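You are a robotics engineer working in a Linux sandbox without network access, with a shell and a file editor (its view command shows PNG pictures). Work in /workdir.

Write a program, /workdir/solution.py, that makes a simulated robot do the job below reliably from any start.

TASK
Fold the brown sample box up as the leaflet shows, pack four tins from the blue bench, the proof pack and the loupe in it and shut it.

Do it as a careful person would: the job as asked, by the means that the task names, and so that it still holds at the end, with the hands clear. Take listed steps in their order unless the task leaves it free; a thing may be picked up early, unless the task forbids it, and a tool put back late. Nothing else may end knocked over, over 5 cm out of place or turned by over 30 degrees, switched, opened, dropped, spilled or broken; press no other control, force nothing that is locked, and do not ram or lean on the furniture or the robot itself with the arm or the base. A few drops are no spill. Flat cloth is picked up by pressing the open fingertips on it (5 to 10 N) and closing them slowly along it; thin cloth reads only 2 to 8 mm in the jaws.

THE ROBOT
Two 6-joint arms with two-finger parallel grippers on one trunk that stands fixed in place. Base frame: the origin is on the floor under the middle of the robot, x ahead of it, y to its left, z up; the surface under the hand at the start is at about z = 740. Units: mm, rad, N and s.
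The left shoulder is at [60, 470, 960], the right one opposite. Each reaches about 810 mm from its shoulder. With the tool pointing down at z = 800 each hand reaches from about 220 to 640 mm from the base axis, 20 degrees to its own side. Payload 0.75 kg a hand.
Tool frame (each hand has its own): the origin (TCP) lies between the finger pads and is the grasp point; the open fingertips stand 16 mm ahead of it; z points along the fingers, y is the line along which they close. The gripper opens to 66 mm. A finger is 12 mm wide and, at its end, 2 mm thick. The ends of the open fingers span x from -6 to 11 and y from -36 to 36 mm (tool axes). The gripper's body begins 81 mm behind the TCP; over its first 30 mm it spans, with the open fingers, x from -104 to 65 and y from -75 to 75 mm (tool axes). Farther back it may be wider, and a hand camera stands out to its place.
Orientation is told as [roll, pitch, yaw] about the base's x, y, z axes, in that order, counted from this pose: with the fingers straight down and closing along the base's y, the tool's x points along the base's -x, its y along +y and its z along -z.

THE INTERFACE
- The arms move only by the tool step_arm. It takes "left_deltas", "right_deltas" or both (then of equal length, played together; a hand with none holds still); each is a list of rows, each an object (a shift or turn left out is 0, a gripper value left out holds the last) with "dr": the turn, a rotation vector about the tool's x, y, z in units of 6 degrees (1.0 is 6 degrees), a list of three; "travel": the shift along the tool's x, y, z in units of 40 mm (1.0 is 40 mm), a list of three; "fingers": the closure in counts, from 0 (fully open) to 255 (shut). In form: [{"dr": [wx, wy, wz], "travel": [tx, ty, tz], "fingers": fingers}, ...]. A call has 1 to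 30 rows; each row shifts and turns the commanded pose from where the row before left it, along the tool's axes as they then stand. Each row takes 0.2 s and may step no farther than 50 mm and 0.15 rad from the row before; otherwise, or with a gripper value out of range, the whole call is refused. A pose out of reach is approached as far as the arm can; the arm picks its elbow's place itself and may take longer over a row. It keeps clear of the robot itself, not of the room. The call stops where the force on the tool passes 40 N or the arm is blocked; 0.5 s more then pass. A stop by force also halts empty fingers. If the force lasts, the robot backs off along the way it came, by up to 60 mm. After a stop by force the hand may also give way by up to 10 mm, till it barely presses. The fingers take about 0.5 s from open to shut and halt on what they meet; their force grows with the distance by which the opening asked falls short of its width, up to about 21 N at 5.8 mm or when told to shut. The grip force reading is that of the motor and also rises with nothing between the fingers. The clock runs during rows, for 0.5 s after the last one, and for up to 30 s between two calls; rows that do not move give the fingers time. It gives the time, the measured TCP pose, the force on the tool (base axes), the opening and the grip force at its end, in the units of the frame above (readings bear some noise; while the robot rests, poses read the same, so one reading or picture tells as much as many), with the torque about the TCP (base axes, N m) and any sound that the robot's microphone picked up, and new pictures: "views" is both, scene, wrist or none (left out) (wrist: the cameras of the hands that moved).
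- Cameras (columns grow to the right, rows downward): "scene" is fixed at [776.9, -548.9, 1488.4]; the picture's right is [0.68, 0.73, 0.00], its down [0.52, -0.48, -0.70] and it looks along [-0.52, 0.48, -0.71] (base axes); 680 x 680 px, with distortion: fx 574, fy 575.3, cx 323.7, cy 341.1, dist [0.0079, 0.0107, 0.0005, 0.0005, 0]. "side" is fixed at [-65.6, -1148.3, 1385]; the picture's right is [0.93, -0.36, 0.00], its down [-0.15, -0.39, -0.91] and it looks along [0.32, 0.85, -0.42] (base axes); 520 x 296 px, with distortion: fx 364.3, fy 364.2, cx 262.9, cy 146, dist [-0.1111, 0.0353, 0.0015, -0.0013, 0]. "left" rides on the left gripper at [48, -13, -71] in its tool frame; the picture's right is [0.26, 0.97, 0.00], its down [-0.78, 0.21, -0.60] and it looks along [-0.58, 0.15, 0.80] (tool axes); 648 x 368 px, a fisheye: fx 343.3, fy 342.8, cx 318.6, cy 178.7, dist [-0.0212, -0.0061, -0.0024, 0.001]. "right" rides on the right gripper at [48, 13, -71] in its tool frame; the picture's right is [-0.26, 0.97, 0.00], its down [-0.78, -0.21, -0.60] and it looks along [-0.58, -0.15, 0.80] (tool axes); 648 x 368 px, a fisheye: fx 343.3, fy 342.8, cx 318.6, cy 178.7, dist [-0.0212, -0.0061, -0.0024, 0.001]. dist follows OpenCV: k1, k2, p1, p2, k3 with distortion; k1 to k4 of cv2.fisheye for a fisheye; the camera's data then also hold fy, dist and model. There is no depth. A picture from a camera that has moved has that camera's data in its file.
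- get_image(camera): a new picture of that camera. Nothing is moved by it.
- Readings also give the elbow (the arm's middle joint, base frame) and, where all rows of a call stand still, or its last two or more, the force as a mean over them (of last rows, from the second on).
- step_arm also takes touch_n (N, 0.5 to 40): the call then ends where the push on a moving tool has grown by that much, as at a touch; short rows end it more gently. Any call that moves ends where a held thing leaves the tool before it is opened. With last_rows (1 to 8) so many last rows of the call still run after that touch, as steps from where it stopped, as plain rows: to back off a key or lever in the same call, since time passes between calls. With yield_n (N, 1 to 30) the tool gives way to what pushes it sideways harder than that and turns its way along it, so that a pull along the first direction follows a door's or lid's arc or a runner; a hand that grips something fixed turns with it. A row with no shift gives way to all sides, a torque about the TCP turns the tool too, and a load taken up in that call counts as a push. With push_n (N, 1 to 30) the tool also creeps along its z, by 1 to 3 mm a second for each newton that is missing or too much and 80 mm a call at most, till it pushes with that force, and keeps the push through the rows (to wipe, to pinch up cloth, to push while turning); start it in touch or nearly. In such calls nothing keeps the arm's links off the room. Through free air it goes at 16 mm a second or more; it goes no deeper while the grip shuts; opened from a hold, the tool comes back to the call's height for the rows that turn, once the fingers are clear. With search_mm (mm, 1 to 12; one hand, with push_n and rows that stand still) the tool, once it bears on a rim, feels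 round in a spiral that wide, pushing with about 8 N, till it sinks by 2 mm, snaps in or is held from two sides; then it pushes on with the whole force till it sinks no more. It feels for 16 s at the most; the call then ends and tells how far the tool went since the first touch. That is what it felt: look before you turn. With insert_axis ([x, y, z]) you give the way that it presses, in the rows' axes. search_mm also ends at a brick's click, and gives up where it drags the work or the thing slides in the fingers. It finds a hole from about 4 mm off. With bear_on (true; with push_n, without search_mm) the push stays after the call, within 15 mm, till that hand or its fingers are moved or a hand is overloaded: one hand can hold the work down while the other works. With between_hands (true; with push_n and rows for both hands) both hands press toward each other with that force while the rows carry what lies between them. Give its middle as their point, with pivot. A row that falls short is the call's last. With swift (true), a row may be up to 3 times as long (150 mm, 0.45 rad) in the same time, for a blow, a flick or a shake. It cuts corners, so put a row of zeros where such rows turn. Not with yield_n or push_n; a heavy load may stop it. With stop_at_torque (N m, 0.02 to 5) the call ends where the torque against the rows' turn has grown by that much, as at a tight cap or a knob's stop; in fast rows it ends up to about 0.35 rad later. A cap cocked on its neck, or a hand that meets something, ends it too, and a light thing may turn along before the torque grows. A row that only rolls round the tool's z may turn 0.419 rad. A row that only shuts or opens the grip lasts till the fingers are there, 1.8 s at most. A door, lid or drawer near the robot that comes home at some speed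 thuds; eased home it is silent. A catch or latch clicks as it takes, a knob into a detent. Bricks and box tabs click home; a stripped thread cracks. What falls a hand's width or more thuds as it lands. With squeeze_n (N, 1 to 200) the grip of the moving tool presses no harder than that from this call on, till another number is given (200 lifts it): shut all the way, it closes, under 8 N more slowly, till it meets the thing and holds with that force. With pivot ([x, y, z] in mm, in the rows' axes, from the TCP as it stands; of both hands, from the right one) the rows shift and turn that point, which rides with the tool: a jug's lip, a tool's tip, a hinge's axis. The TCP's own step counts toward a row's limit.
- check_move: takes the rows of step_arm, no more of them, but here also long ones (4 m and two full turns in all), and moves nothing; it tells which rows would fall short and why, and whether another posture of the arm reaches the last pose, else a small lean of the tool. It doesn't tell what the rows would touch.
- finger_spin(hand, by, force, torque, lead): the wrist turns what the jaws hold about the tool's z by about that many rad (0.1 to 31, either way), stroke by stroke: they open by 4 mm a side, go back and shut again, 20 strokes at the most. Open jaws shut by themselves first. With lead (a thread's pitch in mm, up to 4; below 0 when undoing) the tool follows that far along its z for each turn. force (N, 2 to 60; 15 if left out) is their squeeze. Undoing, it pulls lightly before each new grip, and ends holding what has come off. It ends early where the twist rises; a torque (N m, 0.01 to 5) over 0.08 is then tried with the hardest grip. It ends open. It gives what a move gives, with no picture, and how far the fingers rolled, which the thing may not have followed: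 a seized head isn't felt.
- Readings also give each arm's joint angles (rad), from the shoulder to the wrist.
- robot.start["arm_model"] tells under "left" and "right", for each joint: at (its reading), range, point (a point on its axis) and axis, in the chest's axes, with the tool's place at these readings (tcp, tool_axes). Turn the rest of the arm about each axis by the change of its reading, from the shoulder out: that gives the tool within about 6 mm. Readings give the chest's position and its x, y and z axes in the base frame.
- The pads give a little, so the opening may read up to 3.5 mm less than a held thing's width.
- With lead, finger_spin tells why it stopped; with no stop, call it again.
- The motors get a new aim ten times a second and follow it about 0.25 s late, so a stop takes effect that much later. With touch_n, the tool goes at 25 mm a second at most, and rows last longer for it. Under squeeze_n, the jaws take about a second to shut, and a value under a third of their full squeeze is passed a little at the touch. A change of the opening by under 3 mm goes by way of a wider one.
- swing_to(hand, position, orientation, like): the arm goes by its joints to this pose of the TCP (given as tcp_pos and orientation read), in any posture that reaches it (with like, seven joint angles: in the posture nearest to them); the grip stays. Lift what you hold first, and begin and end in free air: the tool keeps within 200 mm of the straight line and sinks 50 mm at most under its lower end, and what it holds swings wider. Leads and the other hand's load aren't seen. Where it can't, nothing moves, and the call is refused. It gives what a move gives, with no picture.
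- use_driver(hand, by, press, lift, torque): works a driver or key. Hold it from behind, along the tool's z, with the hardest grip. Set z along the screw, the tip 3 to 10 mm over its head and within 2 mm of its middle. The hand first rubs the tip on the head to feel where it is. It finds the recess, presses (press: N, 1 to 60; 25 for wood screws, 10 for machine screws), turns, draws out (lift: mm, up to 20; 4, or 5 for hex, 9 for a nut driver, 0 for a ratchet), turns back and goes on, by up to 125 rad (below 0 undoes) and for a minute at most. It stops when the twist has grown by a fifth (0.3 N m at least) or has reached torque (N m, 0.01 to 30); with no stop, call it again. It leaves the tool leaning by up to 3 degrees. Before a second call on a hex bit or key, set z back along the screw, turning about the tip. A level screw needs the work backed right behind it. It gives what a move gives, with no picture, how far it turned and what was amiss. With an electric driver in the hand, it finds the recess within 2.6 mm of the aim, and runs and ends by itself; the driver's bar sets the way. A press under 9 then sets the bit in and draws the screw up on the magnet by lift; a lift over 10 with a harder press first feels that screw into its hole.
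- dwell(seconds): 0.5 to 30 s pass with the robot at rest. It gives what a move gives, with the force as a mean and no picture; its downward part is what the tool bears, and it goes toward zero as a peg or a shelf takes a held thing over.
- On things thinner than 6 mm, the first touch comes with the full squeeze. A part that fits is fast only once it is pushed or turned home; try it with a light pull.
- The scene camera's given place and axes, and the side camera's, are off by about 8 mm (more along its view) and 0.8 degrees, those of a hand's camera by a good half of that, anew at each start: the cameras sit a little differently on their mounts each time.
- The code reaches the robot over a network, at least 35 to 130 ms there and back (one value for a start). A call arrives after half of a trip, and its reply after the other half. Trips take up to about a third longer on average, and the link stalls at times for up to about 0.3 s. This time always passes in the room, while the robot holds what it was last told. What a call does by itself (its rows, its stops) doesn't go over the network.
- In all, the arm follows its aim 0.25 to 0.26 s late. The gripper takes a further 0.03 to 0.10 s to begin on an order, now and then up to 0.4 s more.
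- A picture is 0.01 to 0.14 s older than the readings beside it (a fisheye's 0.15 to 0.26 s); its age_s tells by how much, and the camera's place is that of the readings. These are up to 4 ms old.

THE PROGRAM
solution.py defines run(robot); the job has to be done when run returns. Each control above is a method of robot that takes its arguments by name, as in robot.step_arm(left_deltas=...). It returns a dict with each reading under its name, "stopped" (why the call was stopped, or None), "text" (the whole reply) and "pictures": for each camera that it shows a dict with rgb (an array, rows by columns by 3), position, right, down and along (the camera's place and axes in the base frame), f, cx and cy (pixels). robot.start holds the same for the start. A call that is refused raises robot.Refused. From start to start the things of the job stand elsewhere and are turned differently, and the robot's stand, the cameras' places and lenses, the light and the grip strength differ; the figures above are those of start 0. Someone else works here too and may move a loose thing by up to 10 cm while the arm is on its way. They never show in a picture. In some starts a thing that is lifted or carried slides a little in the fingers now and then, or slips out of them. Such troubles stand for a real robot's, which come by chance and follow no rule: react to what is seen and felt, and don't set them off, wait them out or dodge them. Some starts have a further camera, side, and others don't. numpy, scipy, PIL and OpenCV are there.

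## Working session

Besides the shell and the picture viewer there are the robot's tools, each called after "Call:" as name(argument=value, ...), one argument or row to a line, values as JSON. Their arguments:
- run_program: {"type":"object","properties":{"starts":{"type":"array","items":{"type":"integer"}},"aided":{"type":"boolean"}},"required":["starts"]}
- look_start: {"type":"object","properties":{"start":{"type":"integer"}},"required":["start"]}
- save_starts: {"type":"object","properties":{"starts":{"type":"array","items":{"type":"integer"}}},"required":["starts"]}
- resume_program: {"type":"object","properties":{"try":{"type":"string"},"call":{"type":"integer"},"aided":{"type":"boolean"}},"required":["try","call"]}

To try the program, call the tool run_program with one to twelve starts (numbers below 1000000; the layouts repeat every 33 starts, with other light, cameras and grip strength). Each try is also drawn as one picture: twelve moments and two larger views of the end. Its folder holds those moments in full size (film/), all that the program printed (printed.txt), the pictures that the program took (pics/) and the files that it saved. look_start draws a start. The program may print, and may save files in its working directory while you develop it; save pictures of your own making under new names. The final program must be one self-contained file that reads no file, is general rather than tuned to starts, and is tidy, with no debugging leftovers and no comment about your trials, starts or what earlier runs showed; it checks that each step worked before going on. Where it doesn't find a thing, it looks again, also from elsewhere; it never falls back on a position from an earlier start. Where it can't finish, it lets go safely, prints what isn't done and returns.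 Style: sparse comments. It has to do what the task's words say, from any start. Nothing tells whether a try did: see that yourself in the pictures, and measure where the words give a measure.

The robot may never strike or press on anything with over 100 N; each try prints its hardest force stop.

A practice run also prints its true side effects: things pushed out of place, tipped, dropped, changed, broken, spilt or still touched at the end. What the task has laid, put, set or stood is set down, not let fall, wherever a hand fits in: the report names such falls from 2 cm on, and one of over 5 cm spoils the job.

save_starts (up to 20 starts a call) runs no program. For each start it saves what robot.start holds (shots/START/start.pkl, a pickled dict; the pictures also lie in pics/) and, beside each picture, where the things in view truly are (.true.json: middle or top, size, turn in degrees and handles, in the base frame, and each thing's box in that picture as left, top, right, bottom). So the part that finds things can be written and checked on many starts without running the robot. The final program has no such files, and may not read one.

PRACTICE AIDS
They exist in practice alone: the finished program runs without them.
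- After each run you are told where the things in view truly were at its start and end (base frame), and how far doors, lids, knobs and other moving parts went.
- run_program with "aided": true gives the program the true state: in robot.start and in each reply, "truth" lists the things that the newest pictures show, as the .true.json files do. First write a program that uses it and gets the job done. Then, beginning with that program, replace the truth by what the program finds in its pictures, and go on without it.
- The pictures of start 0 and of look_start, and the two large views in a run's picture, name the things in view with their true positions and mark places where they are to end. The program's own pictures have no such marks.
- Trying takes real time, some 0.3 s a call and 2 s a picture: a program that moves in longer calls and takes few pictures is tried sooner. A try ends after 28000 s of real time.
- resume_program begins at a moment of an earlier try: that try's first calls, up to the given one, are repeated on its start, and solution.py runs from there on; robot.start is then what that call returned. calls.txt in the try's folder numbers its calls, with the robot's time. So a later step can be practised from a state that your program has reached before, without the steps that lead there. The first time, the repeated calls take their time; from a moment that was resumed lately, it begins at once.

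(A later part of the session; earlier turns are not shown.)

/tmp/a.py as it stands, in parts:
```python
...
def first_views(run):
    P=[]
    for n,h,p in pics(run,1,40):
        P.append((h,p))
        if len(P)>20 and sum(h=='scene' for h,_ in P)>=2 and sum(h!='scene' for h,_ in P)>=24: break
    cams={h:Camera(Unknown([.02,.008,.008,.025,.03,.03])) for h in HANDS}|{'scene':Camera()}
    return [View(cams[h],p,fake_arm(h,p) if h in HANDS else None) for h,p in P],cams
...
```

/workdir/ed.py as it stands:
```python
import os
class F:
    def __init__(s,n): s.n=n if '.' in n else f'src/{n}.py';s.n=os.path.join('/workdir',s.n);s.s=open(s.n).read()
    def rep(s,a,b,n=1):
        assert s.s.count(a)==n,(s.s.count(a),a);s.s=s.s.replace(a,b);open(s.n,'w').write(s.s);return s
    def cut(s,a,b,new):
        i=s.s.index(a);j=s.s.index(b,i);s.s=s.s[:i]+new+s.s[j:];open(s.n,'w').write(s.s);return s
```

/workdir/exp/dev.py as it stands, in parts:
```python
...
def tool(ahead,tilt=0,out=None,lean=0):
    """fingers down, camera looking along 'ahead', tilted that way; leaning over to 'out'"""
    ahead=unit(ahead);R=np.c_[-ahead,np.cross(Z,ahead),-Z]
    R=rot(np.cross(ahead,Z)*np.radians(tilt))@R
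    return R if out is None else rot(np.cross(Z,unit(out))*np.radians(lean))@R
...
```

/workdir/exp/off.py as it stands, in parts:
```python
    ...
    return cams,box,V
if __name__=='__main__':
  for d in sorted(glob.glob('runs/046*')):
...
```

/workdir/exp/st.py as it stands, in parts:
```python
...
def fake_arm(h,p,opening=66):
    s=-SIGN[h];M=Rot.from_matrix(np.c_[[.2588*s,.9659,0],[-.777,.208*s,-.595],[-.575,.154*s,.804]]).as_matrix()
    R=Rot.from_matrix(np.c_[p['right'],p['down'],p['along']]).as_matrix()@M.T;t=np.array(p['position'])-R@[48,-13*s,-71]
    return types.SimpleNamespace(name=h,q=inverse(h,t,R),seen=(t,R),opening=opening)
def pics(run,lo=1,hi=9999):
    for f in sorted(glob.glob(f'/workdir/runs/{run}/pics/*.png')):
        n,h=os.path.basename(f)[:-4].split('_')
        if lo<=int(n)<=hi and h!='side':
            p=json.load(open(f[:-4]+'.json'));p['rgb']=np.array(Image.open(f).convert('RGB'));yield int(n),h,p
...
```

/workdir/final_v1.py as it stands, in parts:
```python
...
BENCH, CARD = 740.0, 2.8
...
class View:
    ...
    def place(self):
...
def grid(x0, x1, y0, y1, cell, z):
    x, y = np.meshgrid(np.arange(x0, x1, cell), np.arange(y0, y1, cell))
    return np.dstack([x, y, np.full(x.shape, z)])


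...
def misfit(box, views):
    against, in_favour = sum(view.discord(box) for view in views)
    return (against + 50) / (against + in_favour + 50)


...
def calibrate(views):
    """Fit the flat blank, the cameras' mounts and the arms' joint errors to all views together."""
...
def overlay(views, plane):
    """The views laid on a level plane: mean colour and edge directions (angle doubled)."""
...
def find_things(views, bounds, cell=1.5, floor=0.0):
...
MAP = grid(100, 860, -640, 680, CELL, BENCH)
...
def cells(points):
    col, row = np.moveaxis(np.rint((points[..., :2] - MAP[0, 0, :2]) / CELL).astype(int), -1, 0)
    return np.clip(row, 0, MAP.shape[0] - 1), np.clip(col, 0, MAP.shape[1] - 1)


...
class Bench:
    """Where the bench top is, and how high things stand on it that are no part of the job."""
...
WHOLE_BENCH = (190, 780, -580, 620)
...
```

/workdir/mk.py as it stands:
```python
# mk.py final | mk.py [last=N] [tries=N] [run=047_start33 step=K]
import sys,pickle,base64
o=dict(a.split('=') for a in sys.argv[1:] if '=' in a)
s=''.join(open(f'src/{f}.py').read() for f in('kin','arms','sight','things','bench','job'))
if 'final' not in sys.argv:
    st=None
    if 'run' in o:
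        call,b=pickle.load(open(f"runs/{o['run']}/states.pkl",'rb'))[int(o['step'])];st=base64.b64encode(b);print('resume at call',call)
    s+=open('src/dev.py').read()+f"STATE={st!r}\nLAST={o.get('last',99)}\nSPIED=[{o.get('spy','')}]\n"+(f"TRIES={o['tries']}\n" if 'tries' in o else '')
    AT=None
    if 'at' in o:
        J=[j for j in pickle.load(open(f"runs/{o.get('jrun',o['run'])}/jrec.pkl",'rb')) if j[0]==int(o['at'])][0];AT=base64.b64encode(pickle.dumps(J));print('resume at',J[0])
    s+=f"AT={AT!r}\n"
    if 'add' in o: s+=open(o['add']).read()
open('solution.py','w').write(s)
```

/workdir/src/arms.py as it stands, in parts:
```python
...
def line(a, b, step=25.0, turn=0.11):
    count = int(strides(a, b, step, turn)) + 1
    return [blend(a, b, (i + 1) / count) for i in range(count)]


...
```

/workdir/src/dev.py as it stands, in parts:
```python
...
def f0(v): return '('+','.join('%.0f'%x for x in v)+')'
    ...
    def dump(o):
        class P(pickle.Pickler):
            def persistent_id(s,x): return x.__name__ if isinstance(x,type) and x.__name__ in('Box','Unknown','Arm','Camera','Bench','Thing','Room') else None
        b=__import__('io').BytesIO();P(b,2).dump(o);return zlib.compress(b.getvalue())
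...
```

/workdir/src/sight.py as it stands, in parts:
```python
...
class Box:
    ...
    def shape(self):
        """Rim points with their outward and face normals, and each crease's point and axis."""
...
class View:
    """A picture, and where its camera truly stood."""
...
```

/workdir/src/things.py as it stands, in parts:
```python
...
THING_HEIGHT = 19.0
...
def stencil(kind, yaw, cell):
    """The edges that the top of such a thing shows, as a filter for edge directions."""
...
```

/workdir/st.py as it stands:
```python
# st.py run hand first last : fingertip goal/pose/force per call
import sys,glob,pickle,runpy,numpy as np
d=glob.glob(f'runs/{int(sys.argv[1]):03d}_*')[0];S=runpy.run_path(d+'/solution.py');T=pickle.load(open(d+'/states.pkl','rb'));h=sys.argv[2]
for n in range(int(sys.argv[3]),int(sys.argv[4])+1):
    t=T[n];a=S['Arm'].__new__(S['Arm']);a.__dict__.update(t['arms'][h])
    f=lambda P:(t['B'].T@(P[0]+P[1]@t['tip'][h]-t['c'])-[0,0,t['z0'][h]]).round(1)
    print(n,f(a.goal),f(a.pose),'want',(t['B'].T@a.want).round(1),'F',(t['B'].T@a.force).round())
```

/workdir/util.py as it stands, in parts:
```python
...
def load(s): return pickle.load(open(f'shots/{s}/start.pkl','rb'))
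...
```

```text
The box is folded, packed and shut.

start 1000: the program ran to its end; ended at 1076 s after 494 calls; force stops 0; side effects: none; picture: runs/078_start1000/film.png
truly, at the start (base frame, mm): brown sample box middle [436.0, 19.0, 741.0], turned 29.0 degrees; tin middle [389.0, -225.0, 749.0], turned -172.0 degrees; brown sample box inside top [435.0, 20.0, 743.0], turned 29.0 degrees; tin middle [566.0, -263.0, 749.0], turned -61.0 degrees; tin middle [308.0, 397.0, 749.0], turned -81.0 degrees; tin middle [565.0, 314.0, 749.0], turned -72.0 degrees; proof pack middle [405.0, -308.0, 749.0], turned 78.0 degrees; loupe middle [406.0, 395.0, 749.0], turned -40.0 degrees; brown sample box left side middle [332.0, -40.0, 741.0], turned to 0.0 degrees (shut 90.0, open 0.0); brown sample box left front ear middle [385.0, -133.0, 741.0], turned to -0.0 degrees (shut 90.0, open 0.0); brown sample box left back ear middle [281.0, 51.0, 741.0], turned to 0.0 degrees (shut 90.0, open 0.0); brown sample box front wall middle [487.0, -72.0, 741.0], turned to -0.0 degrees (shut 90.0, open 0.0); brown sample box wall top middle [500.0, -94.0, 741.0], turned to -0.0 degrees (shut 90.0, open 0.0); brown sample box inner wall middle [512.0, -116.0, 741.0], turned to 0.0 degrees (shut 90.0, open 0.0); brown sample box back wall middle [385.0, 110.0, 741.0], turned to -0.0 degrees (shut 90.0, open 0.0); brown sample box lid middle [336.0, 196.0, 741.0], turned to -0.0 degrees (shut 90.0, open 0.0)
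truly, at the end (base frame, mm): brown sample box middle [374.0, -8.0, 741.0], turned 2.0 degrees; tin middle [319.0, -36.0, 752.0], turned 176.0 degrees; brown sample box inside top [374.0, -7.0, 743.0], turned 2.0 degrees; tin middle [436.0, -32.0, 752.0], turned -72.0 degrees; tin middle [373.0, 22.0, 752.0], turned -138.0 degrees; tin middle [424.0, 21.0, 752.0], turned -102.0 degrees; proof pack middle [374.0, -38.0, 752.0], turned 92.0 degrees; loupe middle [319.0, 22.0, 752.0], turned -96.0 degrees; brown sample box wall top middle [376.0, -87.0, 787.0], turned to 89.1 degrees (shut 90.0, open 0.0); brown sample box front wall middle [376.0, -90.0, 764.0], turned to 89.3 degrees (shut 90.0, open 0.0); brown sample box left front ear middle [308.0, -89.0, 764.0], turned to 89.6 degrees (shut 90.0, open 0.0); brown sample box inner wall middle [376.0, -83.0, 765.0], turned to 90.0 degrees (shut 90.0, open 0.0); brown sample box lid flap middle [376.0, -79.0, 762.0], turned to 86.6 degrees (shut 90.0, open 0.0); brown sample box back wall middle [372.0, 74.0, 764.0], turned to 89.1 degrees (shut 90.0, open 0.0); brown sample box right front ear middle [444.0, -85.0, 764.0], turned to 89.6 degrees (shut 90.0, open 0.0); brown sample box left back ear middle [301.0, 68.0, 764.0], turned to 90.0 degrees (shut 90.0, open 0.0)
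truly, parts that move: brown sample box left side turns from 90 (shut) to 0 (open) degrees: 0 at the start, 0 to 147.4 on the way, 89.8 at the end; brown sample box left front ear turns from 90 (shut) to 0 (open) degrees: -0 at the start, -31.3 to 107.8 on the way, 89.6 at the end; brown sample box left back ear turns from 90 (shut) to 0 (open) degrees: 0 at the start, -31.2 to 154.4 on the way, 90 at the end; brown sample box front wall turns from 90 (shut) to 0 (open) degrees: -0 at the start, -0 to 90.6 on the way, 89.3 at the end; brown sample box wall top turns from 90 (shut) to 0 (open) degrees: -0 at the start, -0 to 97.1 on the way, 89.1 at the end; brown sample box inner wall turns from 90 (shut) to 0 (open) degrees: 0 at the start, 0 to 109.6 on the way, 90 at the end; brown sample box back wall turns from 90 (shut) to 0 (open) degrees: -0 at the start, -0.3 to 90.6 on the way, 89.1 at the end; brown sample box lid turns from 90 (shut) to 0 (open) degrees: -0 at the start, -8.5 to 93.4 on the way, 93.4 at the end
The box is folded, packed and shut.

start 1003: the program ran to its end; ended at 1278 s after 595 calls; force stops 0; side effects: none; picture: runs/078_start1003/film.png
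truly, at the start (base frame, mm): brown sample box middle [421.0, -56.0, 741.0], turned 17.0 degrees; tin middle [491.0, -318.0, 749.0], turned 19.0 degrees; brown sample box inside top [421.0, -54.0, 743.0], turned 17.0 degrees; tin middle [400.0, -405.0, 749.0], turned 118.0 degrees; tin middle [529.0, 276.0, 749.0], turned -127.0 degrees; tin middle [369.0, 351.0, 749.0], turned -92.0 degrees; proof pack middle [287.0, -257.0, 749.0], turned 149.0 degrees; loupe middle [288.0, 303.0, 749.0], turned 40.0 degrees; brown sample box left lid wing middle [258.0, 111.0, 741.0], turned to 0.0 degrees (shut 90.0, open 0.0); brown sample box left back ear middle [278.0, 9.0, 741.0], turned to 0.0 degrees (shut 90.0, open 0.0); brown sample box lid middle [363.0, 139.0, 741.0], turned to 0.0 degrees (shut 90.0, open 0.0); brown sample box left front ear middle [337.0, -192.0, 741.0], turned to -0.0 degrees (shut 90.0, open 0.0); brown sample box back wall middle [391.0, 44.0, 741.0], turned to -0.0 degrees (shut 90.0, open 0.0); brown sample box left side middle [307.0, -90.0, 741.0], turned to 0.0 degrees (shut 90.0, open 0.0); brown sample box lid flap middle [336.0, 229.0, 741.0], turned to 0.0 degrees (shut 90.0, open 0.0); brown sample box front wall middle [451.0, -156.0, 741.0], turned to -0.0 degrees (shut 90.0, open 0.0)
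truly, at the end (base frame, mm): brown sample box middle [382.0, -23.0, 741.0], turned 1.0 degrees; tin middle [432.0, 13.0, 752.0], turned -140.0 degrees; brown sample box inside top [382.0, -22.0, 743.0], turned 1.0 degrees; tin middle [329.0, -48.0, 752.0], turned 10.0 degrees; tin middle [441.0, -45.0, 752.0], turned 118.0 degrees; tin middle [383.0, 8.0, 752.0], turned -176.0 degrees; proof pack middle [386.0, -51.0, 752.0], turned 90.0 degrees; loupe middle [336.0, 6.0, 752.0], turned 55.0 degrees; brown sample box wall top middle [383.0, -102.0, 787.0], turned to 90.3 degrees (shut 90.0, open 0.0); brown sample box front wall middle [383.0, -105.0, 764.0], turned to 89.3 degrees (shut 90.0, open 0.0); brown sample box inner wall middle [383.0, -98.0, 764.0], turned to 88.8 degrees (shut 90.0, open 0.0); brown sample box left front ear middle [315.0, -102.0, 764.0], turned to 89.6 degrees (shut 90.0, open 0.0); brown sample box lid flap middle [383.0, -94.0, 762.0], turned to 85.5 degrees (shut 90.0, open 0.0); brown sample box right front ear middle [451.0, -101.0, 764.0], turned to 89.6 degrees (shut 90.0, open 0.0); scrap tray middle [410.0, 475.0, 752.0], turned -93.0 degrees; brown sample box back wall middle [381.0, 59.0, 764.0], turned to 88.2 degrees (shut 90.0, open 0.0)
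truly, parts that move: brown sample box left lid wing turns from 90 (shut) to 0 (open) degrees: 0 at the start, 0 to 135.4 on the way, 87.5 at the end; brown sample box left back ear turns from 90 (shut) to 0 (open) degrees: 0 at the start, -28.7 to 154.5 on the way, 90 at the end; brown sample box lid turns from 90 (shut) to 0 (open) degrees: 0 at the start, -6.4 to 94.3 on the way, 94.3 at the end; brown sample box left front ear turns from 90 (shut) to 0 (open) degrees: -0 at the start, -28.8 to 108.4 on the way, 89.6 at the end; brown sample box back wall turns from 90 (shut) to 0 (open) degrees: -0 at the start, -0.7 to 90.6 on the way, 88.2 at the end; brown sample box left side turns from 90 (shut) to 0 (open) degrees: 0 at the start, -0.2 to 146.8 on the way, 89.8 at the end; brown sample box lid flap turns from 90 (shut) to 0 (open) degrees: 0 at the start, -25.1 to 129.8 on the way, 85.5 at the end; brown sample box front wall turns from 90 (shut) to 0 (open) degrees: -0 at the start, -0 to 90.4 on the way, 89.3 at the end
The box is folded, packed and shut.

start 1006: the program ran to its end; ended at 1085 s after 496 calls; force stops 0; side effects: none; picture: runs/078_start1006/film.png
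truly, at the start (base frame, mm): brown sample box middle [423.0, -80.0, 741.0], turned -4.0 degrees; tin middle [582.0, -312.0, 749.0], turned 145.0 degrees; brown sample box inside top [423.0, -78.0, 743.0], turned -4.0 degrees; tin middle [467.0, 363.0, 749.0], turned 9.0 degrees; tin middle [335.0, 287.0, 749.0], turned 63.0 degrees; tin middle [369.0, -359.0, 749.0], turned -8.0 degrees; proof pack middle [495.0, -331.0, 749.0], turned 78.0 degrees; loupe middle [588.0, 229.0, 749.0], turned 152.0 degrees; brown sample box left lid wing middle [328.0, 133.0, 741.0], turned to 0.0 degrees (shut 90.0, open 0.0); brown sample box left back ear middle [312.0, 31.0, 741.0], turned to 0.0 degrees (shut 90.0, open 0.0); brown sample box lid middle [437.0, 123.0, 741.0], turned to 0.0 degrees (shut 90.0, open 0.0); brown sample box wall top middle [414.0, -210.0, 741.0], turned to -0.0 degrees (shut 90.0, open 0.0); brown sample box front wall middle [416.0, -184.0, 741.0], turned to -0.0 degrees (shut 90.0, open 0.0); brown sample box inner wall middle [413.0, -235.0, 741.0], turned to 0.0 degrees (shut 90.0, open 0.0); brown sample box left front ear middle [297.0, -178.0, 741.0], turned to -0.0 degrees (shut 90.0, open 0.0); brown sample box back wall middle [430.0, 24.0, 741.0], turned to -0.0 degrees (shut 90.0, open 0.0)
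truly, at the end (base frame, mm): brown sample box middle [373.0, -25.0, 741.0], turned -1.0 degrees; tin middle [333.0, 16.0, 752.0], turned 14.0 degrees; brown sample box inside top [373.0, -23.0, 743.0], turned -1.0 degrees; tin middle [428.0, -49.0, 752.0], turned -2.0 degrees; tin middle [321.0, -43.0, 752.0], turned 137.0 degrees; tin middle [428.0, 12.0, 752.0], turned -32.0 degrees; proof pack middle [374.0, -51.0, 752.0], turned 89.0 degrees; loupe middle [377.0, 3.0, 752.0], turned 91.0 degrees; brown sample box wall top middle [372.0, -103.0, 787.0], turned to 89.1 degrees (shut 90.0, open 0.0); brown sample box front wall middle [372.0, -107.0, 764.0], turned to 89.3 degrees (shut 90.0, open 0.0); brown sample box inner wall middle [372.0, -99.0, 765.0], turned to 90.0 degrees (shut 90.0, open 0.0); brown sample box left front ear middle [304.0, -102.0, 764.0], turned to 89.6 degrees (shut 90.0, open 0.0); brown sample box lid flap middle [373.0, -96.0, 762.0], turned to 87.6 degrees (shut 90.0, open 0.0); brown sample box right front ear middle [441.0, -104.0, 764.0], turned to 89.6 degrees (shut 90.0, open 0.0); scrap tray middle [460.0, 475.0, 752.0], turned -93.0 degrees; brown sample box back wall middle [374.0, 57.0, 764.0], turned to 89.8 degrees (shut 90.0, open 0.0)
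truly, parts that move: brown sample box left lid wing turns from 90 (shut) to 0 (open) degrees: 0 at the start, 0 to 135.2 on the way, 87.4 at the end; brown sample box left back ear turns from 90 (shut) to 0 (open) degrees: 0 at the start, -27.9 to 154.6 on the way, 90 at the end; brown sample box lid turns from 90 (shut) to 0 (open) degrees: 0 at the start, -6.3 to 92.6 on the way, 92.6 at the end; brown sample box wall top turns from 90 (shut) to 0 (open) degrees: -0 at the start, -0 to 96.6 on the way, 89.1 at the end; brown sample box front wall turns from 90 (shut) to 0 (open) degrees: -0 at the start, -0 to 90.4 on the way, 89.3 at the end; brown sample box inner wall turns from 90 (shut) to 0 (open) degrees: 0 at the start, 0 to 109.7 on the way, 90 at the end; brown sample box left front ear turns from 90 (shut) to 0 (open) degrees: -0 at the start, -27.9 to 109.2 on the way, 89.6 at the end; brown sample box back wall turns from 90 (shut) to 0 (open) degrees: -0 at the start, -1.2 to 90.6 on the way, 89.8 at the end
Attempt 1 to make room round the blank failed: stopped in row 4 (left hand): the held thing left the tool; the commanded pose is now the measured one
The box is folded, packed and shut.

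start 1009: the program ran to its end; ended at 1091 s after 490 calls; force stops 0; side effects: none; picture: runs/078_start1009/film.png
truly, at the start (base frame, mm): brown sample box middle [358.0, 60.0, 741.0], turned -27.0 degrees; tin middle [286.0, -179.0, 749.0], turned -71.0 degrees; brown sample box inside top [359.0, 62.0, 743.0], turned -27.0 degrees; tin middle [307.0, 417.0, 749.0], turned 166.0 degrees; tin middle [462.0, -210.0, 749.0], turned -80.0 degrees; tin middle [469.0, 504.0, 749.0], turned -92.0 degrees; proof pack middle [366.0, -188.0, 749.0], turned 73.0 degrees; loupe middle [449.0, 432.0, 749.0], turned -77.0 degrees; brown sample box wall top middle [299.0, -56.0, 741.0], turned to -0.0 degrees (shut 90.0, open 0.0); brown sample box front wall middle [311.0, -33.0, 741.0], turned to -0.0 degrees (shut 90.0, open 0.0); brown sample box inner wall middle [288.0, -78.0, 741.0], turned to 0.0 degrees (shut 90.0, open 0.0); brown sample box right front ear middle [416.0, -89.0, 741.0], turned to -0.0 degrees (shut 90.0, open 0.0); brown sample box right side middle [464.0, 7.0, 741.0], turned to 0.0 degrees (shut 90.0, open 0.0); brown sample box left front ear middle [204.0, 19.0, 741.0], turned to -0.0 degrees (shut 90.0, open 0.0); brown sample box left side middle [252.0, 114.0, 741.0], turned to 0.0 degrees (shut 90.0, open 0.0); brown sample box left lid wing middle [354.0, 294.0, 741.0], turned to 0.0 degrees (shut 90.0, open 0.0)
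truly, at the end (base frame, mm): brown sample box middle [373.0, -13.0, 741.0], turned 0.0 degrees; tin middle [425.0, -34.0, 752.0], turned -82.0 degrees; brown sample box inside top [373.0, -11.0, 743.0], turned 0.0 degrees; tin middle [314.0, -32.0, 752.0], turned -78.0 degrees; tin middle [371.0, 22.0, 752.0], turned 109.0 degrees; tin middle [425.0, 19.0, 752.0], turned -81.0 degrees; proof pack middle [374.0, -38.0, 752.0], turned 90.0 degrees; loupe middle [322.0, 28.0, 752.0], turned -147.0 degrees; brown sample box wall top middle [373.0, -91.0, 787.0], turned to 89.3 degrees (shut 90.0, open 0.0); brown sample box front wall middle [373.0, -95.0, 764.0], turned to 89.3 degrees (shut 90.0, open 0.0); brown sample box inner wall middle [373.0, -87.0, 764.0], turned to 89.8 degrees (shut 90.0, open 0.0); brown sample box left front ear middle [305.0, -91.0, 764.0], turned to 89.6 degrees (shut 90.0, open 0.0); brown sample box lid flap middle [373.0, -84.0, 762.0], turned to 87.1 degrees (shut 90.0, open 0.0); brown sample box right front ear middle [441.0, -91.0, 764.0], turned to 89.6 degrees (shut 90.0, open 0.0); brown sample box back wall middle [372.0, 69.0, 764.0], turned to 89.5 degrees (shut 90.0, open 0.0); brown sample box left back ear middle [301.0, 65.0, 764.0], turned to 90.0 degrees (shut 90.0, open 0.0)
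truly, parts that move: brown sample box wall top turns from 90 (shut) to 0 (open) degrees: -0 at the start, -0 to 96.5 on the way, 89.3 at the end; brown sample box front wall turns from 90 (shut) to 0 (open) degrees: -0 at the start, -0.1 to 90.5 on the way, 89.3 at the end; brown sample box inner wall turns from 90 (shut) to 0 (open) degrees: 0 at the start, 0 to 110.2 on the way, 89.8 at the end; brown sample box right front ear turns from 90 (shut) to 0 (open) degrees: -0 at the start, -13.9 to 108.3 on the way, 89.6 at the end; brown sample box right side turns from 90 (shut) to 0 (open) degrees: 0 at the start, 0 to 141.1 on the way, 89.1 at the end; brown sample box left front ear turns from 90 (shut) to 0 (open) degrees: -0 at the start, -29.6 to 107.2 on the way, 89.6 at the end; brown sample box left side turns from 90 (shut) to 0 (open) degrees: 0 at the start, 0 to 147 on the way, 89.7 at the end; brown sample box left lid wing turns from 90 (shut) to 0 (open) degrees: 0 at the start, 0 to 134.8 on the way, 87.4 at the end
The box is folded, packed and shut.

start 1012: the program ran to its end; ended at 1124 s after 510 calls; force stops 0; side effects: none; picture: runs/078_start1012/film.png
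truly, at the start (base frame, mm): brown sample box middle [356.0, -171.0, 741.0], turned -8.0 degrees; tin middle [472.0, -370.0, 749.0], turned -177.0 degrees; brown sample box inside top [356.0, -170.0, 743.0], turned -8.0 degrees; tin middle [537.0, 209.0, 749.0], turned 0.0 degrees; tin middle [368.0, 218.0, 749.0], turned -88.0 degrees; tin middle [344.0, -429.0, 749.0], turned -59.0 degrees; proof pack middle [461.0, -458.0, 749.0], turned 10.0 degrees; loupe middle [372.0, 307.0, 749.0], turned -156.0 degrees; brown sample box lid middle [386.0, 30.0, 741.0], turned to 0.0 degrees (shut 90.0, open 0.0); brown sample box wall top middle [337.0, -300.0, 741.0], turned to -0.0 degrees (shut 90.0, open 0.0); brown sample box left lid wing middle [278.0, 49.0, 741.0], turned to 0.0 degrees (shut 90.0, open 0.0); brown sample box inner wall middle [333.0, -325.0, 741.0], turned to 0.0 degrees (shut 90.0, open 0.0); brown sample box front wall middle [341.0, -274.0, 741.0], turned to -0.0 degrees (shut 90.0, open 0.0); brown sample box lid flap middle [400.0, 123.0, 741.0], turned to 0.0 degrees (shut 90.0, open 0.0); brown sample box back wall middle [371.0, -68.0, 741.0], turned to -0.0 degrees (shut 90.0, open 0.0); brown sample box right front ear middle [458.0, -294.0, 741.0], turned to -0.0 degrees (shut 90.0, open 0.0)
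truly, at the end (base frame, mm): brown sample box middle [370.0, -14.0, 741.0], turned -1.0 degrees; tin middle [369.0, 19.0, 752.0], turned -43.0 degrees; brown sample box inside top [370.0, -13.0, 743.0], turned -1.0 degrees; tin middle [418.0, 22.0, 752.0], turned -115.0 degrees; tin middle [424.0, -35.0, 752.0], turned 179.0 degrees; tin middle [314.0, -33.0, 752.0], turned -68.0 degrees; proof pack middle [370.0, -38.0, 752.0], turned -1.0 degrees; loupe middle [322.0, 16.0, 752.0], turned -98.0 degrees; scrap tray middle [410.0, 425.0, 752.0], turned -93.0 degrees; brown sample box wall top middle [369.0, -93.0, 787.0], turned to 89.0 degrees (shut 90.0, open 0.0); brown sample box front wall middle [369.0, -96.0, 764.0], turned to 89.3 degrees (shut 90.0, open 0.0); brown sample box inner wall middle [369.0, -89.0, 765.0], turned to 90.1 degrees (shut 90.0, open 0.0); brown sample box left front ear middle [301.0, -92.0, 764.0], turned to 89.6 degrees (shut 90.0, open 0.0); brown sample box lid flap middle [369.0, -86.0, 762.0], turned to 88.3 degrees (shut 90.0, open 0.0); brown sample box right front ear middle [437.0, -94.0, 764.0], turned to 89.6 degrees (shut 90.0, open 0.0); brown sample box back wall middle [371.0, 67.0, 764.0], turned to 90.4 degrees (shut 90.0, open 0.0)
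truly, parts that move: brown sample box lid turns from 90 (shut) to 0 (open) degrees: 0 at the start, -6.8 to 92 on the way, 92 at the end; brown sample box wall top turns from 90 (shut) to 0 (open) degrees: -0 at the start, -0.1 to 96.7 on the way, 89 at the end; brown sample box left lid wing turns from 90 (shut) to 0 (open) degrees: 0 at the start, 0 to 135 on the way, 87.4 at the end; brown sample box inner wall turns from 90 (shut) to 0 (open) degrees: 0 at the start, -0.1 to 110.1 on the way, 90.1 at the end; brown sample box front wall turns from 90 (shut) to 0 (open) degrees: -0 at the start, -0 to 93.1 on the way, 89.3 at the end; brown sample box lid flap turns from 90 (shut) to 0 (open) degrees: 0 at the start, -26.3 to 129.2 on the way, 88.3 at the end; brown sample box back wall turns from 90 (shut) to 0 (open) degrees: -0 at the start, -0 to 90.6 on the way, 90.4 at the end; brown sample box right front ear turns from 90 (shut) to 0 (open) degrees: -0 at the start, -12.3 to 113 on the way, 89.6 at the end
Attempt 1 to make room round the blank failed: the loupe is gone from its place
The box is folded, packed and shut.

start 1018: the program ran to its end; ended at 1117 s after 538 calls; force stops 0; side effects: none; picture: runs/078_start1018/film.png
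truly, at the start (base frame, mm): brown sample box middle [497.0, 35.0, 741.0], turned -13.0 degrees; tin middle [355.0, 345.0, 749.0], turned 75.0 degrees; brown sample box inside top [498.0, 36.0, 743.0], turned -13.0 degrees; tin middle [358.0, -219.0, 749.0], turned -2.0 degrees; tin middle [582.0, -286.0, 749.0], turned 20.0 degrees; tin middle [507.0, 405.0, 749.0], turned -74.0 degrees; proof pack middle [508.0, -221.0, 749.0], turned -85.0 degrees; loupe middle [357.0, 448.0, 749.0], turned 31.0 degrees; brown sample box left front ear middle [357.0, -42.0, 741.0], turned to -0.0 degrees (shut 90.0, open 0.0); brown sample box wall top middle [467.0, -92.0, 741.0], turned to -0.0 degrees (shut 90.0, open 0.0); brown sample box left side middle [382.0, 62.0, 741.0], turned to 0.0 degrees (shut 90.0, open 0.0); brown sample box front wall middle [473.0, -67.0, 741.0], turned to -0.0 degrees (shut 90.0, open 0.0); brown sample box inner wall middle [461.0, -117.0, 741.0], turned to 0.0 degrees (shut 90.0, open 0.0); brown sample box left lid wing middle [439.0, 260.0, 741.0], turned to 0.0 degrees (shut 90.0, open 0.0); brown sample box left back ear middle [406.0, 163.0, 741.0], turned to 0.0 degrees (shut 90.0, open 0.0); brown sample box lid middle [545.0, 232.0, 741.0], turned to 0.0 degrees (shut 90.0, open 0.0)
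truly, at the end (base frame, mm): brown sample box middle [375.0, -10.0, 741.0], turned -1.0 degrees; tin middle [380.0, 26.0, 752.0], turned 114.0 degrees; brown sample box inside top [375.0, -8.0, 743.0], turned -1.0 degrees; tin middle [318.0, -29.0, 752.0], turned -19.0 degrees; tin middle [430.0, -32.0, 752.0], turned 9.0 degrees; tin middle [328.0, 23.0, 752.0], turned -31.0 degrees; proof pack middle [377.0, -32.0, 752.0], turned -91.0 degrees; loupe middle [439.0, 22.0, 752.0], turned 34.0 degrees; brown sample box wall top middle [374.0, -88.0, 786.0], turned to 92.8 degrees (shut 90.0, open 0.0); brown sample box front wall middle [374.0, -92.0, 764.0], turned to 89.4 degrees (shut 90.0, open 0.0); brown sample box inner wall middle [374.0, -85.0, 764.0], turned to 86.3 degrees (shut 90.0, open 0.0); brown sample box left front ear middle [306.0, -87.0, 764.0], turned to 89.6 degrees (shut 90.0, open 0.0); brown sample box lid flap middle [374.0, -81.0, 762.0], turned to 87.4 degrees (shut 90.0, open 0.0); brown sample box right front ear middle [442.0, -90.0, 764.0], turned to 89.6 degrees (shut 90.0, open 0.0); brown sample box back wall middle [377.0, 72.0, 764.0], turned to 89.8 degrees (shut 90.0, open 0.0); brown sample box left back ear middle [306.0, 70.0, 764.0], turned to 90.0 degrees (shut 90.0, open 0.0)
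truly, parts that move: brown sample box left front ear turns from 90 (shut) to 0 (open) degrees: -0 at the start, -27.9 to 107.7 on the way, 89.6 at the end; brown sample box wall top turns from 90 (shut) to 0 (open) degrees: -0 at the start, -0 to 97.5 on the way, 92.8 at the end; brown sample box left side turns from 90 (shut) to 0 (open) degrees: 0 at the start, 0 to 146.4 on the way, 89.9 at the end; brown sample box front wall turns from 90 (shut) to 0 (open) degrees: -0 at the start, -0 to 90.5 on the way, 89.4 at the end; brown sample box inner wall turns from 90 (shut) to 0 (open) degrees: 0 at the start, 0 to 109.7 on the way, 86.3 at the end; brown sample box left lid wing turns from 90 (shut) to 0 (open) degrees: 0 at the start, 0 to 134.6 on the way, 87.6 at the end; brown sample box left back ear turns from 90 (shut) to 0 (open) degrees: 0 at the start, -27.9 to 154.5 on the way, 90 at the end; brown sample box lid turns from 90 (shut) to 0 (open) degrees: 0 at the start, -7.5 to 92.7 on the way, 92.7 at the end
The box is folded, packed and shut.

start 1021: the program ran to its end; ended at 1195 s after 523 calls; force stops 0; side effects: none; picture: runs/078_start1021/film.png
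truly, at the start (base frame, mm): brown sample box middle [371.0, -102.0, 741.0], turned 38.0 degrees; tin middle [414.0, -388.0, 749.0], turned 10.0 degrees; brown sample box inside top [370.0, -100.0, 743.0], turned 38.0 degrees; tin middle [586.0, -280.0, 749.0], turned -64.0 degrees; tin middle [460.0, 196.0, 749.0], turned 97.0 degrees; tin middle [295.0, 361.0, 749.0], turned -24.0 degrees; proof pack middle [327.0, -384.0, 749.0], turned -44.0 degrees; loupe middle [549.0, 306.0, 749.0], turned 30.0 degrees; brown sample box right lid wing middle [332.0, 128.0, 741.0], turned to 0.0 degrees (shut 90.0, open 0.0); brown sample box right back ear middle [402.0, 53.0, 741.0], turned to 0.0 degrees (shut 90.0, open 0.0); brown sample box lid middle [247.0, 60.0, 741.0], turned to -0.0 degrees (shut 90.0, open 0.0); brown sample box back wall middle [307.0, -19.0, 741.0], turned to -0.0 degrees (shut 90.0, open 0.0); brown sample box lid flap middle [189.0, 135.0, 741.0], turned to 0.0 degrees (shut 90.0, open 0.0); brown sample box right side middle [465.0, -29.0, 741.0], turned to 0.0 degrees (shut 90.0, open 0.0); brown sample box left lid wing middle [158.0, -5.0, 741.0], turned to 0.0 degrees (shut 90.0, open 0.0); brown sample box left front ear middle [341.0, -259.0, 741.0], turned to -0.0 degrees (shut 90.0, open 0.0)
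truly, at the end (base frame, mm): brown sample box middle [362.0, -12.0, 741.0], turned -4.0 degrees; tin middle [323.0, 28.0, 752.0], turned 72.0 degrees; brown sample box inside top [362.0, -11.0, 743.0], turned -4.0 degrees; tin middle [419.0, -40.0, 752.0], turned -78.0 degrees; tin middle [303.0, -31.0, 752.0], turned 5.0 degrees; tin middle [295.0, 361.0, 749.0], turned -24.0 degrees; proof pack middle [360.0, -43.0, 752.0], turned -93.0 degrees; loupe middle [367.0, 15.0, 752.0], turned -25.0 degrees; brown sample box lid flap middle [378.0, 244.0, 845.0], turned to 74.4 degrees (shut 90.0, open 0.0); brown sample box lid middle [374.0, 178.0, 795.0], turned to -0.8 degrees (shut 90.0, open 0.0); brown sample box left lid wing middle [279.0, 180.0, 811.0], turned to 78.8 degrees (shut 90.0, open 0.0); brown sample box right lid wing middle [469.0, 168.0, 811.0], turned to 78.4 degrees (shut 90.0, open 0.0); brown sample box wall top middle [358.0, -91.0, 786.0], turned to 91.0 degrees (shut 90.0, open 0.0); brown sample box front wall middle [357.0, -94.0, 764.0], turned to 89.4 degrees (shut 90.0, open 0.0); brown sample box inner wall middle [358.0, -87.0, 764.0], turned to 88.1 degrees (shut 90.0, open 0.0); brown sample box back wall middle [369.0, 89.0, 752.0], turned to 26.4 degrees (shut 90.0, open 0.0)
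truly, parts that move: brown sample box right lid wing turns from 90 (shut) to 0 (open) degrees: 0 at the start, -0.9 to 134.6 on the way, 78.4 at the end; brown sample box right back ear turns from 90 (shut) to 0 (open) degrees: 0 at the start, -14.6 to 152.4 on the way, 89.9 at the end; brown sample box lid turns from 90 (shut) to 0 (open) degrees: -0 at the start, -4.6 to 11.5 on the way, -0.8 at the end; brown sample box back wall turns from 90 (shut) to 0 (open) degrees: -0 at the start, -0.2 to 26.4 on the way, 26.4 at the end; brown sample box lid flap turns from 90 (shut) to 0 (open) degrees: 0 at the start, -24.3 to 129.2 on the way, 74.4 at the end; brown sample box right side turns from 90 (shut) to 0 (open) degrees: 0 at the start, 0 to 141.5 on the way, 89.5 at the end; brown sample box left lid wing turns from 90 (shut) to 0 (open) degrees: 0 at the start, 0 to 134.7 on the way, 78.8 at the end; brown sample box left front ear turns from 90 (shut) to 0 (open) degrees: -0 at the start, -27.9 to 113.6 on the way, 89.6 at the end
Attempt 1 to pack thing 6 of 6 failed: not found: tin
Attempt 2 to pack thing 6 of 6 failed: not found: tin
Attempt 3 to pack thing 6 of 6 failed: not found: tin
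Attempt 4 to pack thing 6 of 6 failed: not found: tin
Attempt 5 to pack thing 6 of 6 failed: not found: tin
Not done: pack thing 6 of 6; shut the lid
```

```bash
cd /workdir; cat exp/st.py | head -30; cat exp/s2.py - > /tmp/a.py <<E
V,c=first_views('078_start1021');b=calibrate(V);print(b.place.value,misfit(b,V))
print([(t.kind,f0(t.xy),round(t.score,2)) for t in find_things(V,WHOLE_BENCH)])
B=Bench(*overlay(V,MAP));print(B.edge,B.inland[cells(np.array([295,361.]))])
col,ed=overlay(V,grid(190,780,-580,620,1.5,BENCH+18.5))
cv2.imwrite('/tmp/v.png',np.hstack([np.clip(col[...,::-1],0,255),np.dstack([np.abs(ed)*255]*3)]).astype(np.uint8))
E
python3 mk.py; python3 - < /tmp/a.py
```

```text
import pickle,zlib,io,sys
sys.path.insert(0,'/workdir')
src=''.join(open(f'/workdir/src/{f}.py').read() for f in('kin','arms','sight','things','bench','job'))
exec(compile(src,'prog','exec'))
class U(pickle.Unpickler):
    def persistent_load(s,n): return globals()[n]
def undump(b): return U(io.BytesIO(zlib.decompress(b))).load()
def state(run,step): return undump(pickle.load(open(f'/workdir/runs/{run}/states.pkl','rb'))[step][1])[2]
def draw(bench,box,things):
    im=np.zeros(MAP.shape[:2]+(3,),np.uint8);im[bench.inland>0]=(200,120,60);h=bench.height
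    im[h>0]=np.c_[0*h[h>0],0*h[h>0]+40,np.clip(90+h[h>0]*1.5,0,255)];im[card_height(box)>0]=(90,150,190)
    for t in things: im[t.covers(MAP)]=255
    return np.ascontiguousarray(im.transpose(1,0,2)[::-1,::-1])
import glob,json,os,types
from PIL import Image
from mont import mont
np.set_printoptions(suppress=True,linewidth=190)
def fake_arm(h,p,opening=66):
    s=-SIGN[h];M=Rot.from_matrix(np.c_[[.2588*s,.9659,0],[-.777,.208*s,-.595],[-.575,.154*s,.804]]).as_matrix()
    R=Rot.from_matrix(np.c_[p['right'],p['down'],p['along']]).as_matrix()@M.T;t=np.array(p['position'])-R@[48,-13*s,-71]
    return types.SimpleNamespace(name=h,q=inverse(h,t,R),seen=(t,R),opening=opening)
def pics(run,lo=1,hi=9999):
    for f in sorted(glob.glob(f'/workdir/runs/{run}/pics/*.png')):
        n,h=os.path.basename(f)[:-4].split('_')
        if lo<=int(n)<=hi and h!='side':
            p=json.load(open(f[:-4]+'.json'));p['rgb']=np.array(Image.open(f).convert('RGB'));yield int(n),h,p
def survey_views(run):
    cache=f'/workdir/runs/{run}/survey.pkl';P=[]
    for n,h,p in pics(run):
        P.append((h,p))
[373.22699389 -97.24247453   0.66663966] 0.0010491190783996534Traceback (most recent call last):
  File "<stdin>", line 31, in <module>
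NameError: name 'f0' is not defined
```

View /tmp/v.png

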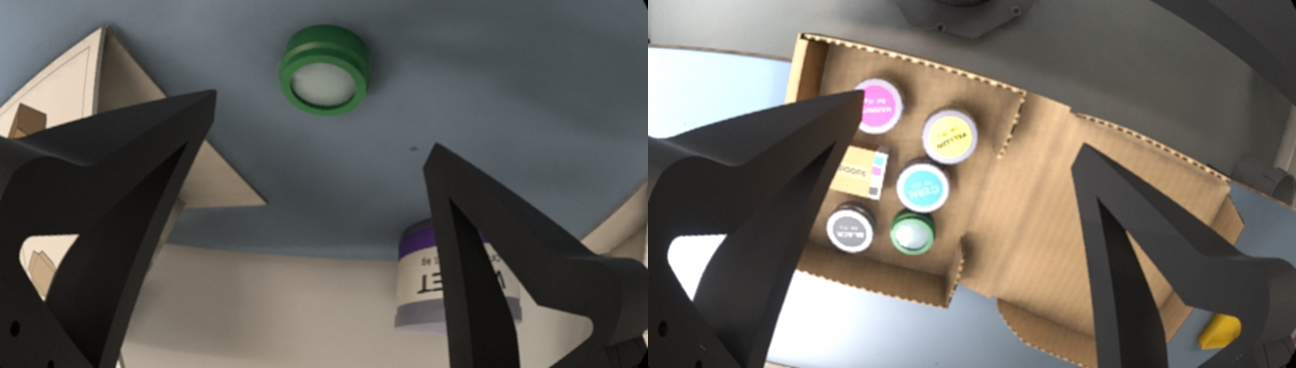

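```bash
cd /workdir && sed -i 's/f0(t.xy)/t.xy/' /tmp/a.py && python3 - < /tmp/a.py
```

```text
[373.22699389 -97.24247453   0.66663966] 0.0010491190783996534
[('tin', array([458.5, 198.5]), np.float64(0.92)), ('tin', array([ 418. , -380.5]), np.float64(0.9)), ('tin', array([ 589. , -272.5]), np.float64(0.88)), ('loupe', array([544., 311.]), np.float64(0.87)), ('loupe', array([292., 362.]), np.float64(0.79)), ('proof pack', array([ 332.5, -377.5]), np.float64(0.76))]
194.0 104.0
```

View /tmp/v.png

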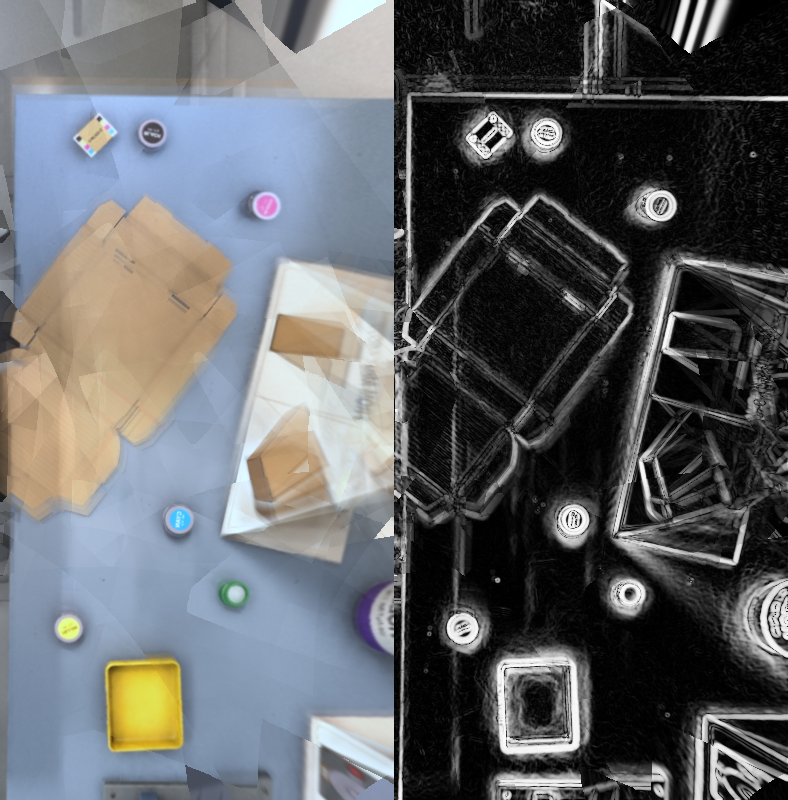

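```bash
cd /workdir && nproc; cat exp/s2.py - > exp/green.py <<'E'
def cands(views,bounds,floor=0.,cell=1.5):
    plane=grid(*bounds,cell,BENCH+floor+THING_HEIGHT-.5);colour,edges=overlay(views,plane)
    r,g,b=np.moveaxis(colour/(colour.mean(-1,keepdims=True)+10),-1,0)
    S={k:sum(cv2.filter2D(np.float32(p(edges)),-1,p(stencil(k,0.,cell))) for p in (np.real,np.imag)) for k in('tin','loupe')}
    best=np.maximum(*S.values());out=[]
    for row,col in np.argwhere((best>.6)&(best==ndimage.maximum_filter(best,21))):
        if min(row,col)<17 or row>len(best)-18 or col>best.shape[1]-18: continue
        out.append((plane[row,col,:2],S['tin'][row-1:row+2,col-1:col+2].max(),S['loupe'][row-1:row+2,col-1:col+2].max(),colour[row-16:row+17,col-16:col+17].astype(np.float16)))
    return out
def job(run):
    try:
        V,c=first_views(run);b=calibrate(V);O=[(run,0,*x) for x in cands(V,WHOLE_BENCH)]
        for n,h,p in pics(run,22):
            if h=='scene' or p['along'][2]>-.45 or p['position'][2]>1040: continue
            v=View(c[h],p,fake_arm(h,p));x,y=v.tool[0][:2]
            O+=[(run,n,*q) for q in cands([v],(x-130,x+190,y-130,y+130))]
        return O
    except Exception as e: print(run,repr(e));return []
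if __name__=='__main__':
    runs=sorted(os.path.basename(f) for k in('061','066','073','077','078') for f in glob.glob(f'runs/{k}_start*'))[int(sys.argv[1])::2]
    pickle.dump(sum(map(job,runs),[]),open(f'shots/green{sys.argv[1]}.pkl','wb'))
E
(timeout 560 python3 exp/green.py 0 & timeout 560 python3 exp/green.py 1; wait); ls -la shots/green*
```

```text
2
-rw-r--r-- 1 agent agent 6012962 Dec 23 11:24 shots/green0.pkl
-rw-r--r-- 1 agent agent 4841053 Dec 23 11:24 shots/green1.pkl
```

```bash
cd /workdir && cat > /tmp/g.py <<'E'
import pickle,numpy as np,cv2
D=sum((pickle.load(open(f'shots/green{i}.pkl','rb')) for i in(0,1)),[]);print(len(D))
y,x=np.mgrid[-16:17,-16:17]*1.5;rr=np.hypot(x,y)
M=[]
for d in D:
    c=np.float32(d[5]);r,g,b=np.moveaxis(c/(c.mean(-1,keepdims=True)+10),-1,0)
    old=g-np.maximum(r,b);new=old-.5*np.abs(r-b);n2=np.minimum(g-b,g-r-.5*np.maximum(r-b,0))
    M.append((d[4]-d[3],np.percentile(old[rr<20],75),np.percentile(new[rr<20],75),np.percentile(n2[rr<20],75)))
M=np.array(M)
import matplotlib;matplotlib.use('Agg')
E
sed -i '$d' /tmp/g.py; cat >> /tmp/g.py <<'E'
im=np.full((330,990,3),255,np.uint8)
for k in range(3):
    cv2.line(im,(k*330,int(230-.04*500)),(k*330+320,int(230-.04*500)),(0,0,255));cv2.line(im,(k*330+165,0),(k*330+165,330),(200,200,200))
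    for m in M: cv2.circle(im,(int(k*330+165+m[0]*400),int(np.clip(230-m[k+1]*500,2,327))),1,(0,0,0),-1)
amb=[i for i in np.argsort(M[:,1]) if 0.0<M[i,1]<.14];print(len(amb));amb=amb[::max(1,len(amb)//45+1)][:45]
T=[]
for i in amb:
    t=np.zeros((96,66,3),np.uint8);t[:66]=cv2.resize(np.clip(np.float32(D[i][5])[...,::-1],0,255).astype(np.uint8),(66,66))
    cv2.putText(t,'%d %d %d'%tuple(M[i,1:]*100),(0,78),0,.35,(255,255,255));cv2.putText(t,'%d'%(M[i,0]*100),(0,91),0,.35,(0,255,255));T.append(t)
T+=[0*T[0]]*(45-len(T));cv2.imwrite('/tmp/v.png',np.vstack([im]+[np.hstack(T[i:i+15]) for i in(0,15,30)]))
E
python3 /tmp/g.py
```

```text
1630
38
```

View /tmp/v.png

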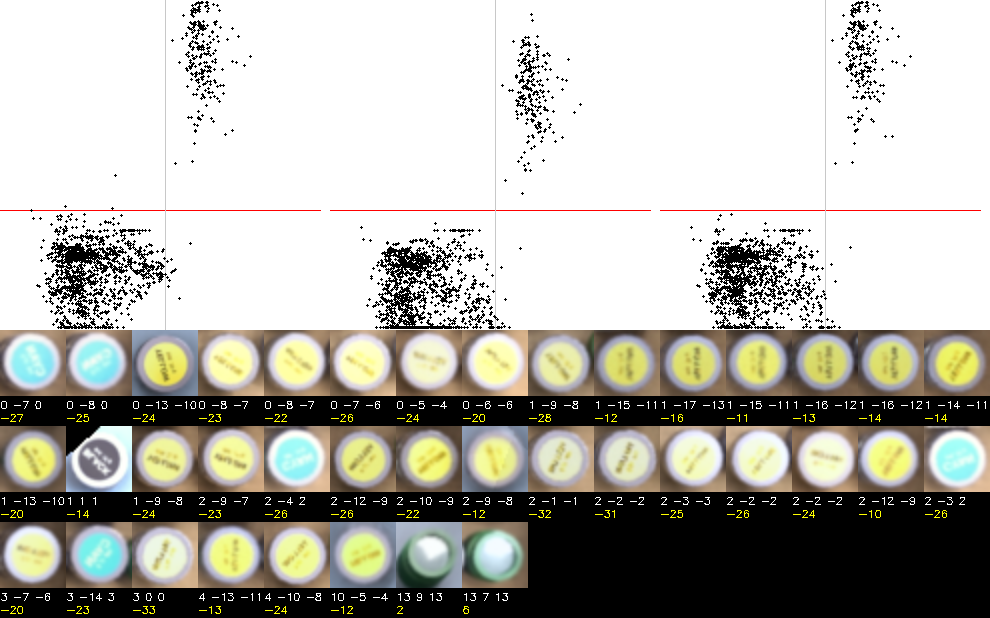

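```bash
cd /workdir && cat > /tmp/e.py <<'E'
from ed import F
F('things').rep("""            is_green = np.percentile((green - np.maximum(red, blue))[top], 75) > 0.04
""","""            greenness = np.percentile((green - np.maximum(red, blue) - 0.4 * np.abs(red - blue))[top], 75)
""")
F('things').rep("if is_green == (kind == 'loupe') and (has_pink","if (greenness > 0.03 if kind == 'loupe' else greenness < 0.1) and (has_pink")
E
PYTHONPATH=. python3 /tmp/e.py; python3 - < /tmp/a.py; python3 mk.py; python3 -c "print([(s,s%33) for s in (301,303,306,309,311,314,317,320,322,326)])"
```

```text
[373.22699389 -97.24247453   0.66663966] 0.0010491190783996534
[('tin', array([458.5, 198.5]), np.float64(0.92)), ('tin', array([292., 362.]), np.float64(0.92)), ('tin', array([ 418. , -380.5]), np.float64(0.9)), ('tin', array([ 589. , -272.5]), np.float64(0.88)), ('loupe', array([544., 311.]), np.float64(0.87)), ('proof pack', array([ 332.5, -377.5]), np.float64(0.76))]
194.0 104.0
[(301, 4), (303, 6), (306, 9), (309, 12), (311, 14), (314, 17), (317, 20), (320, 23), (322, 25), (326, 29)]
```

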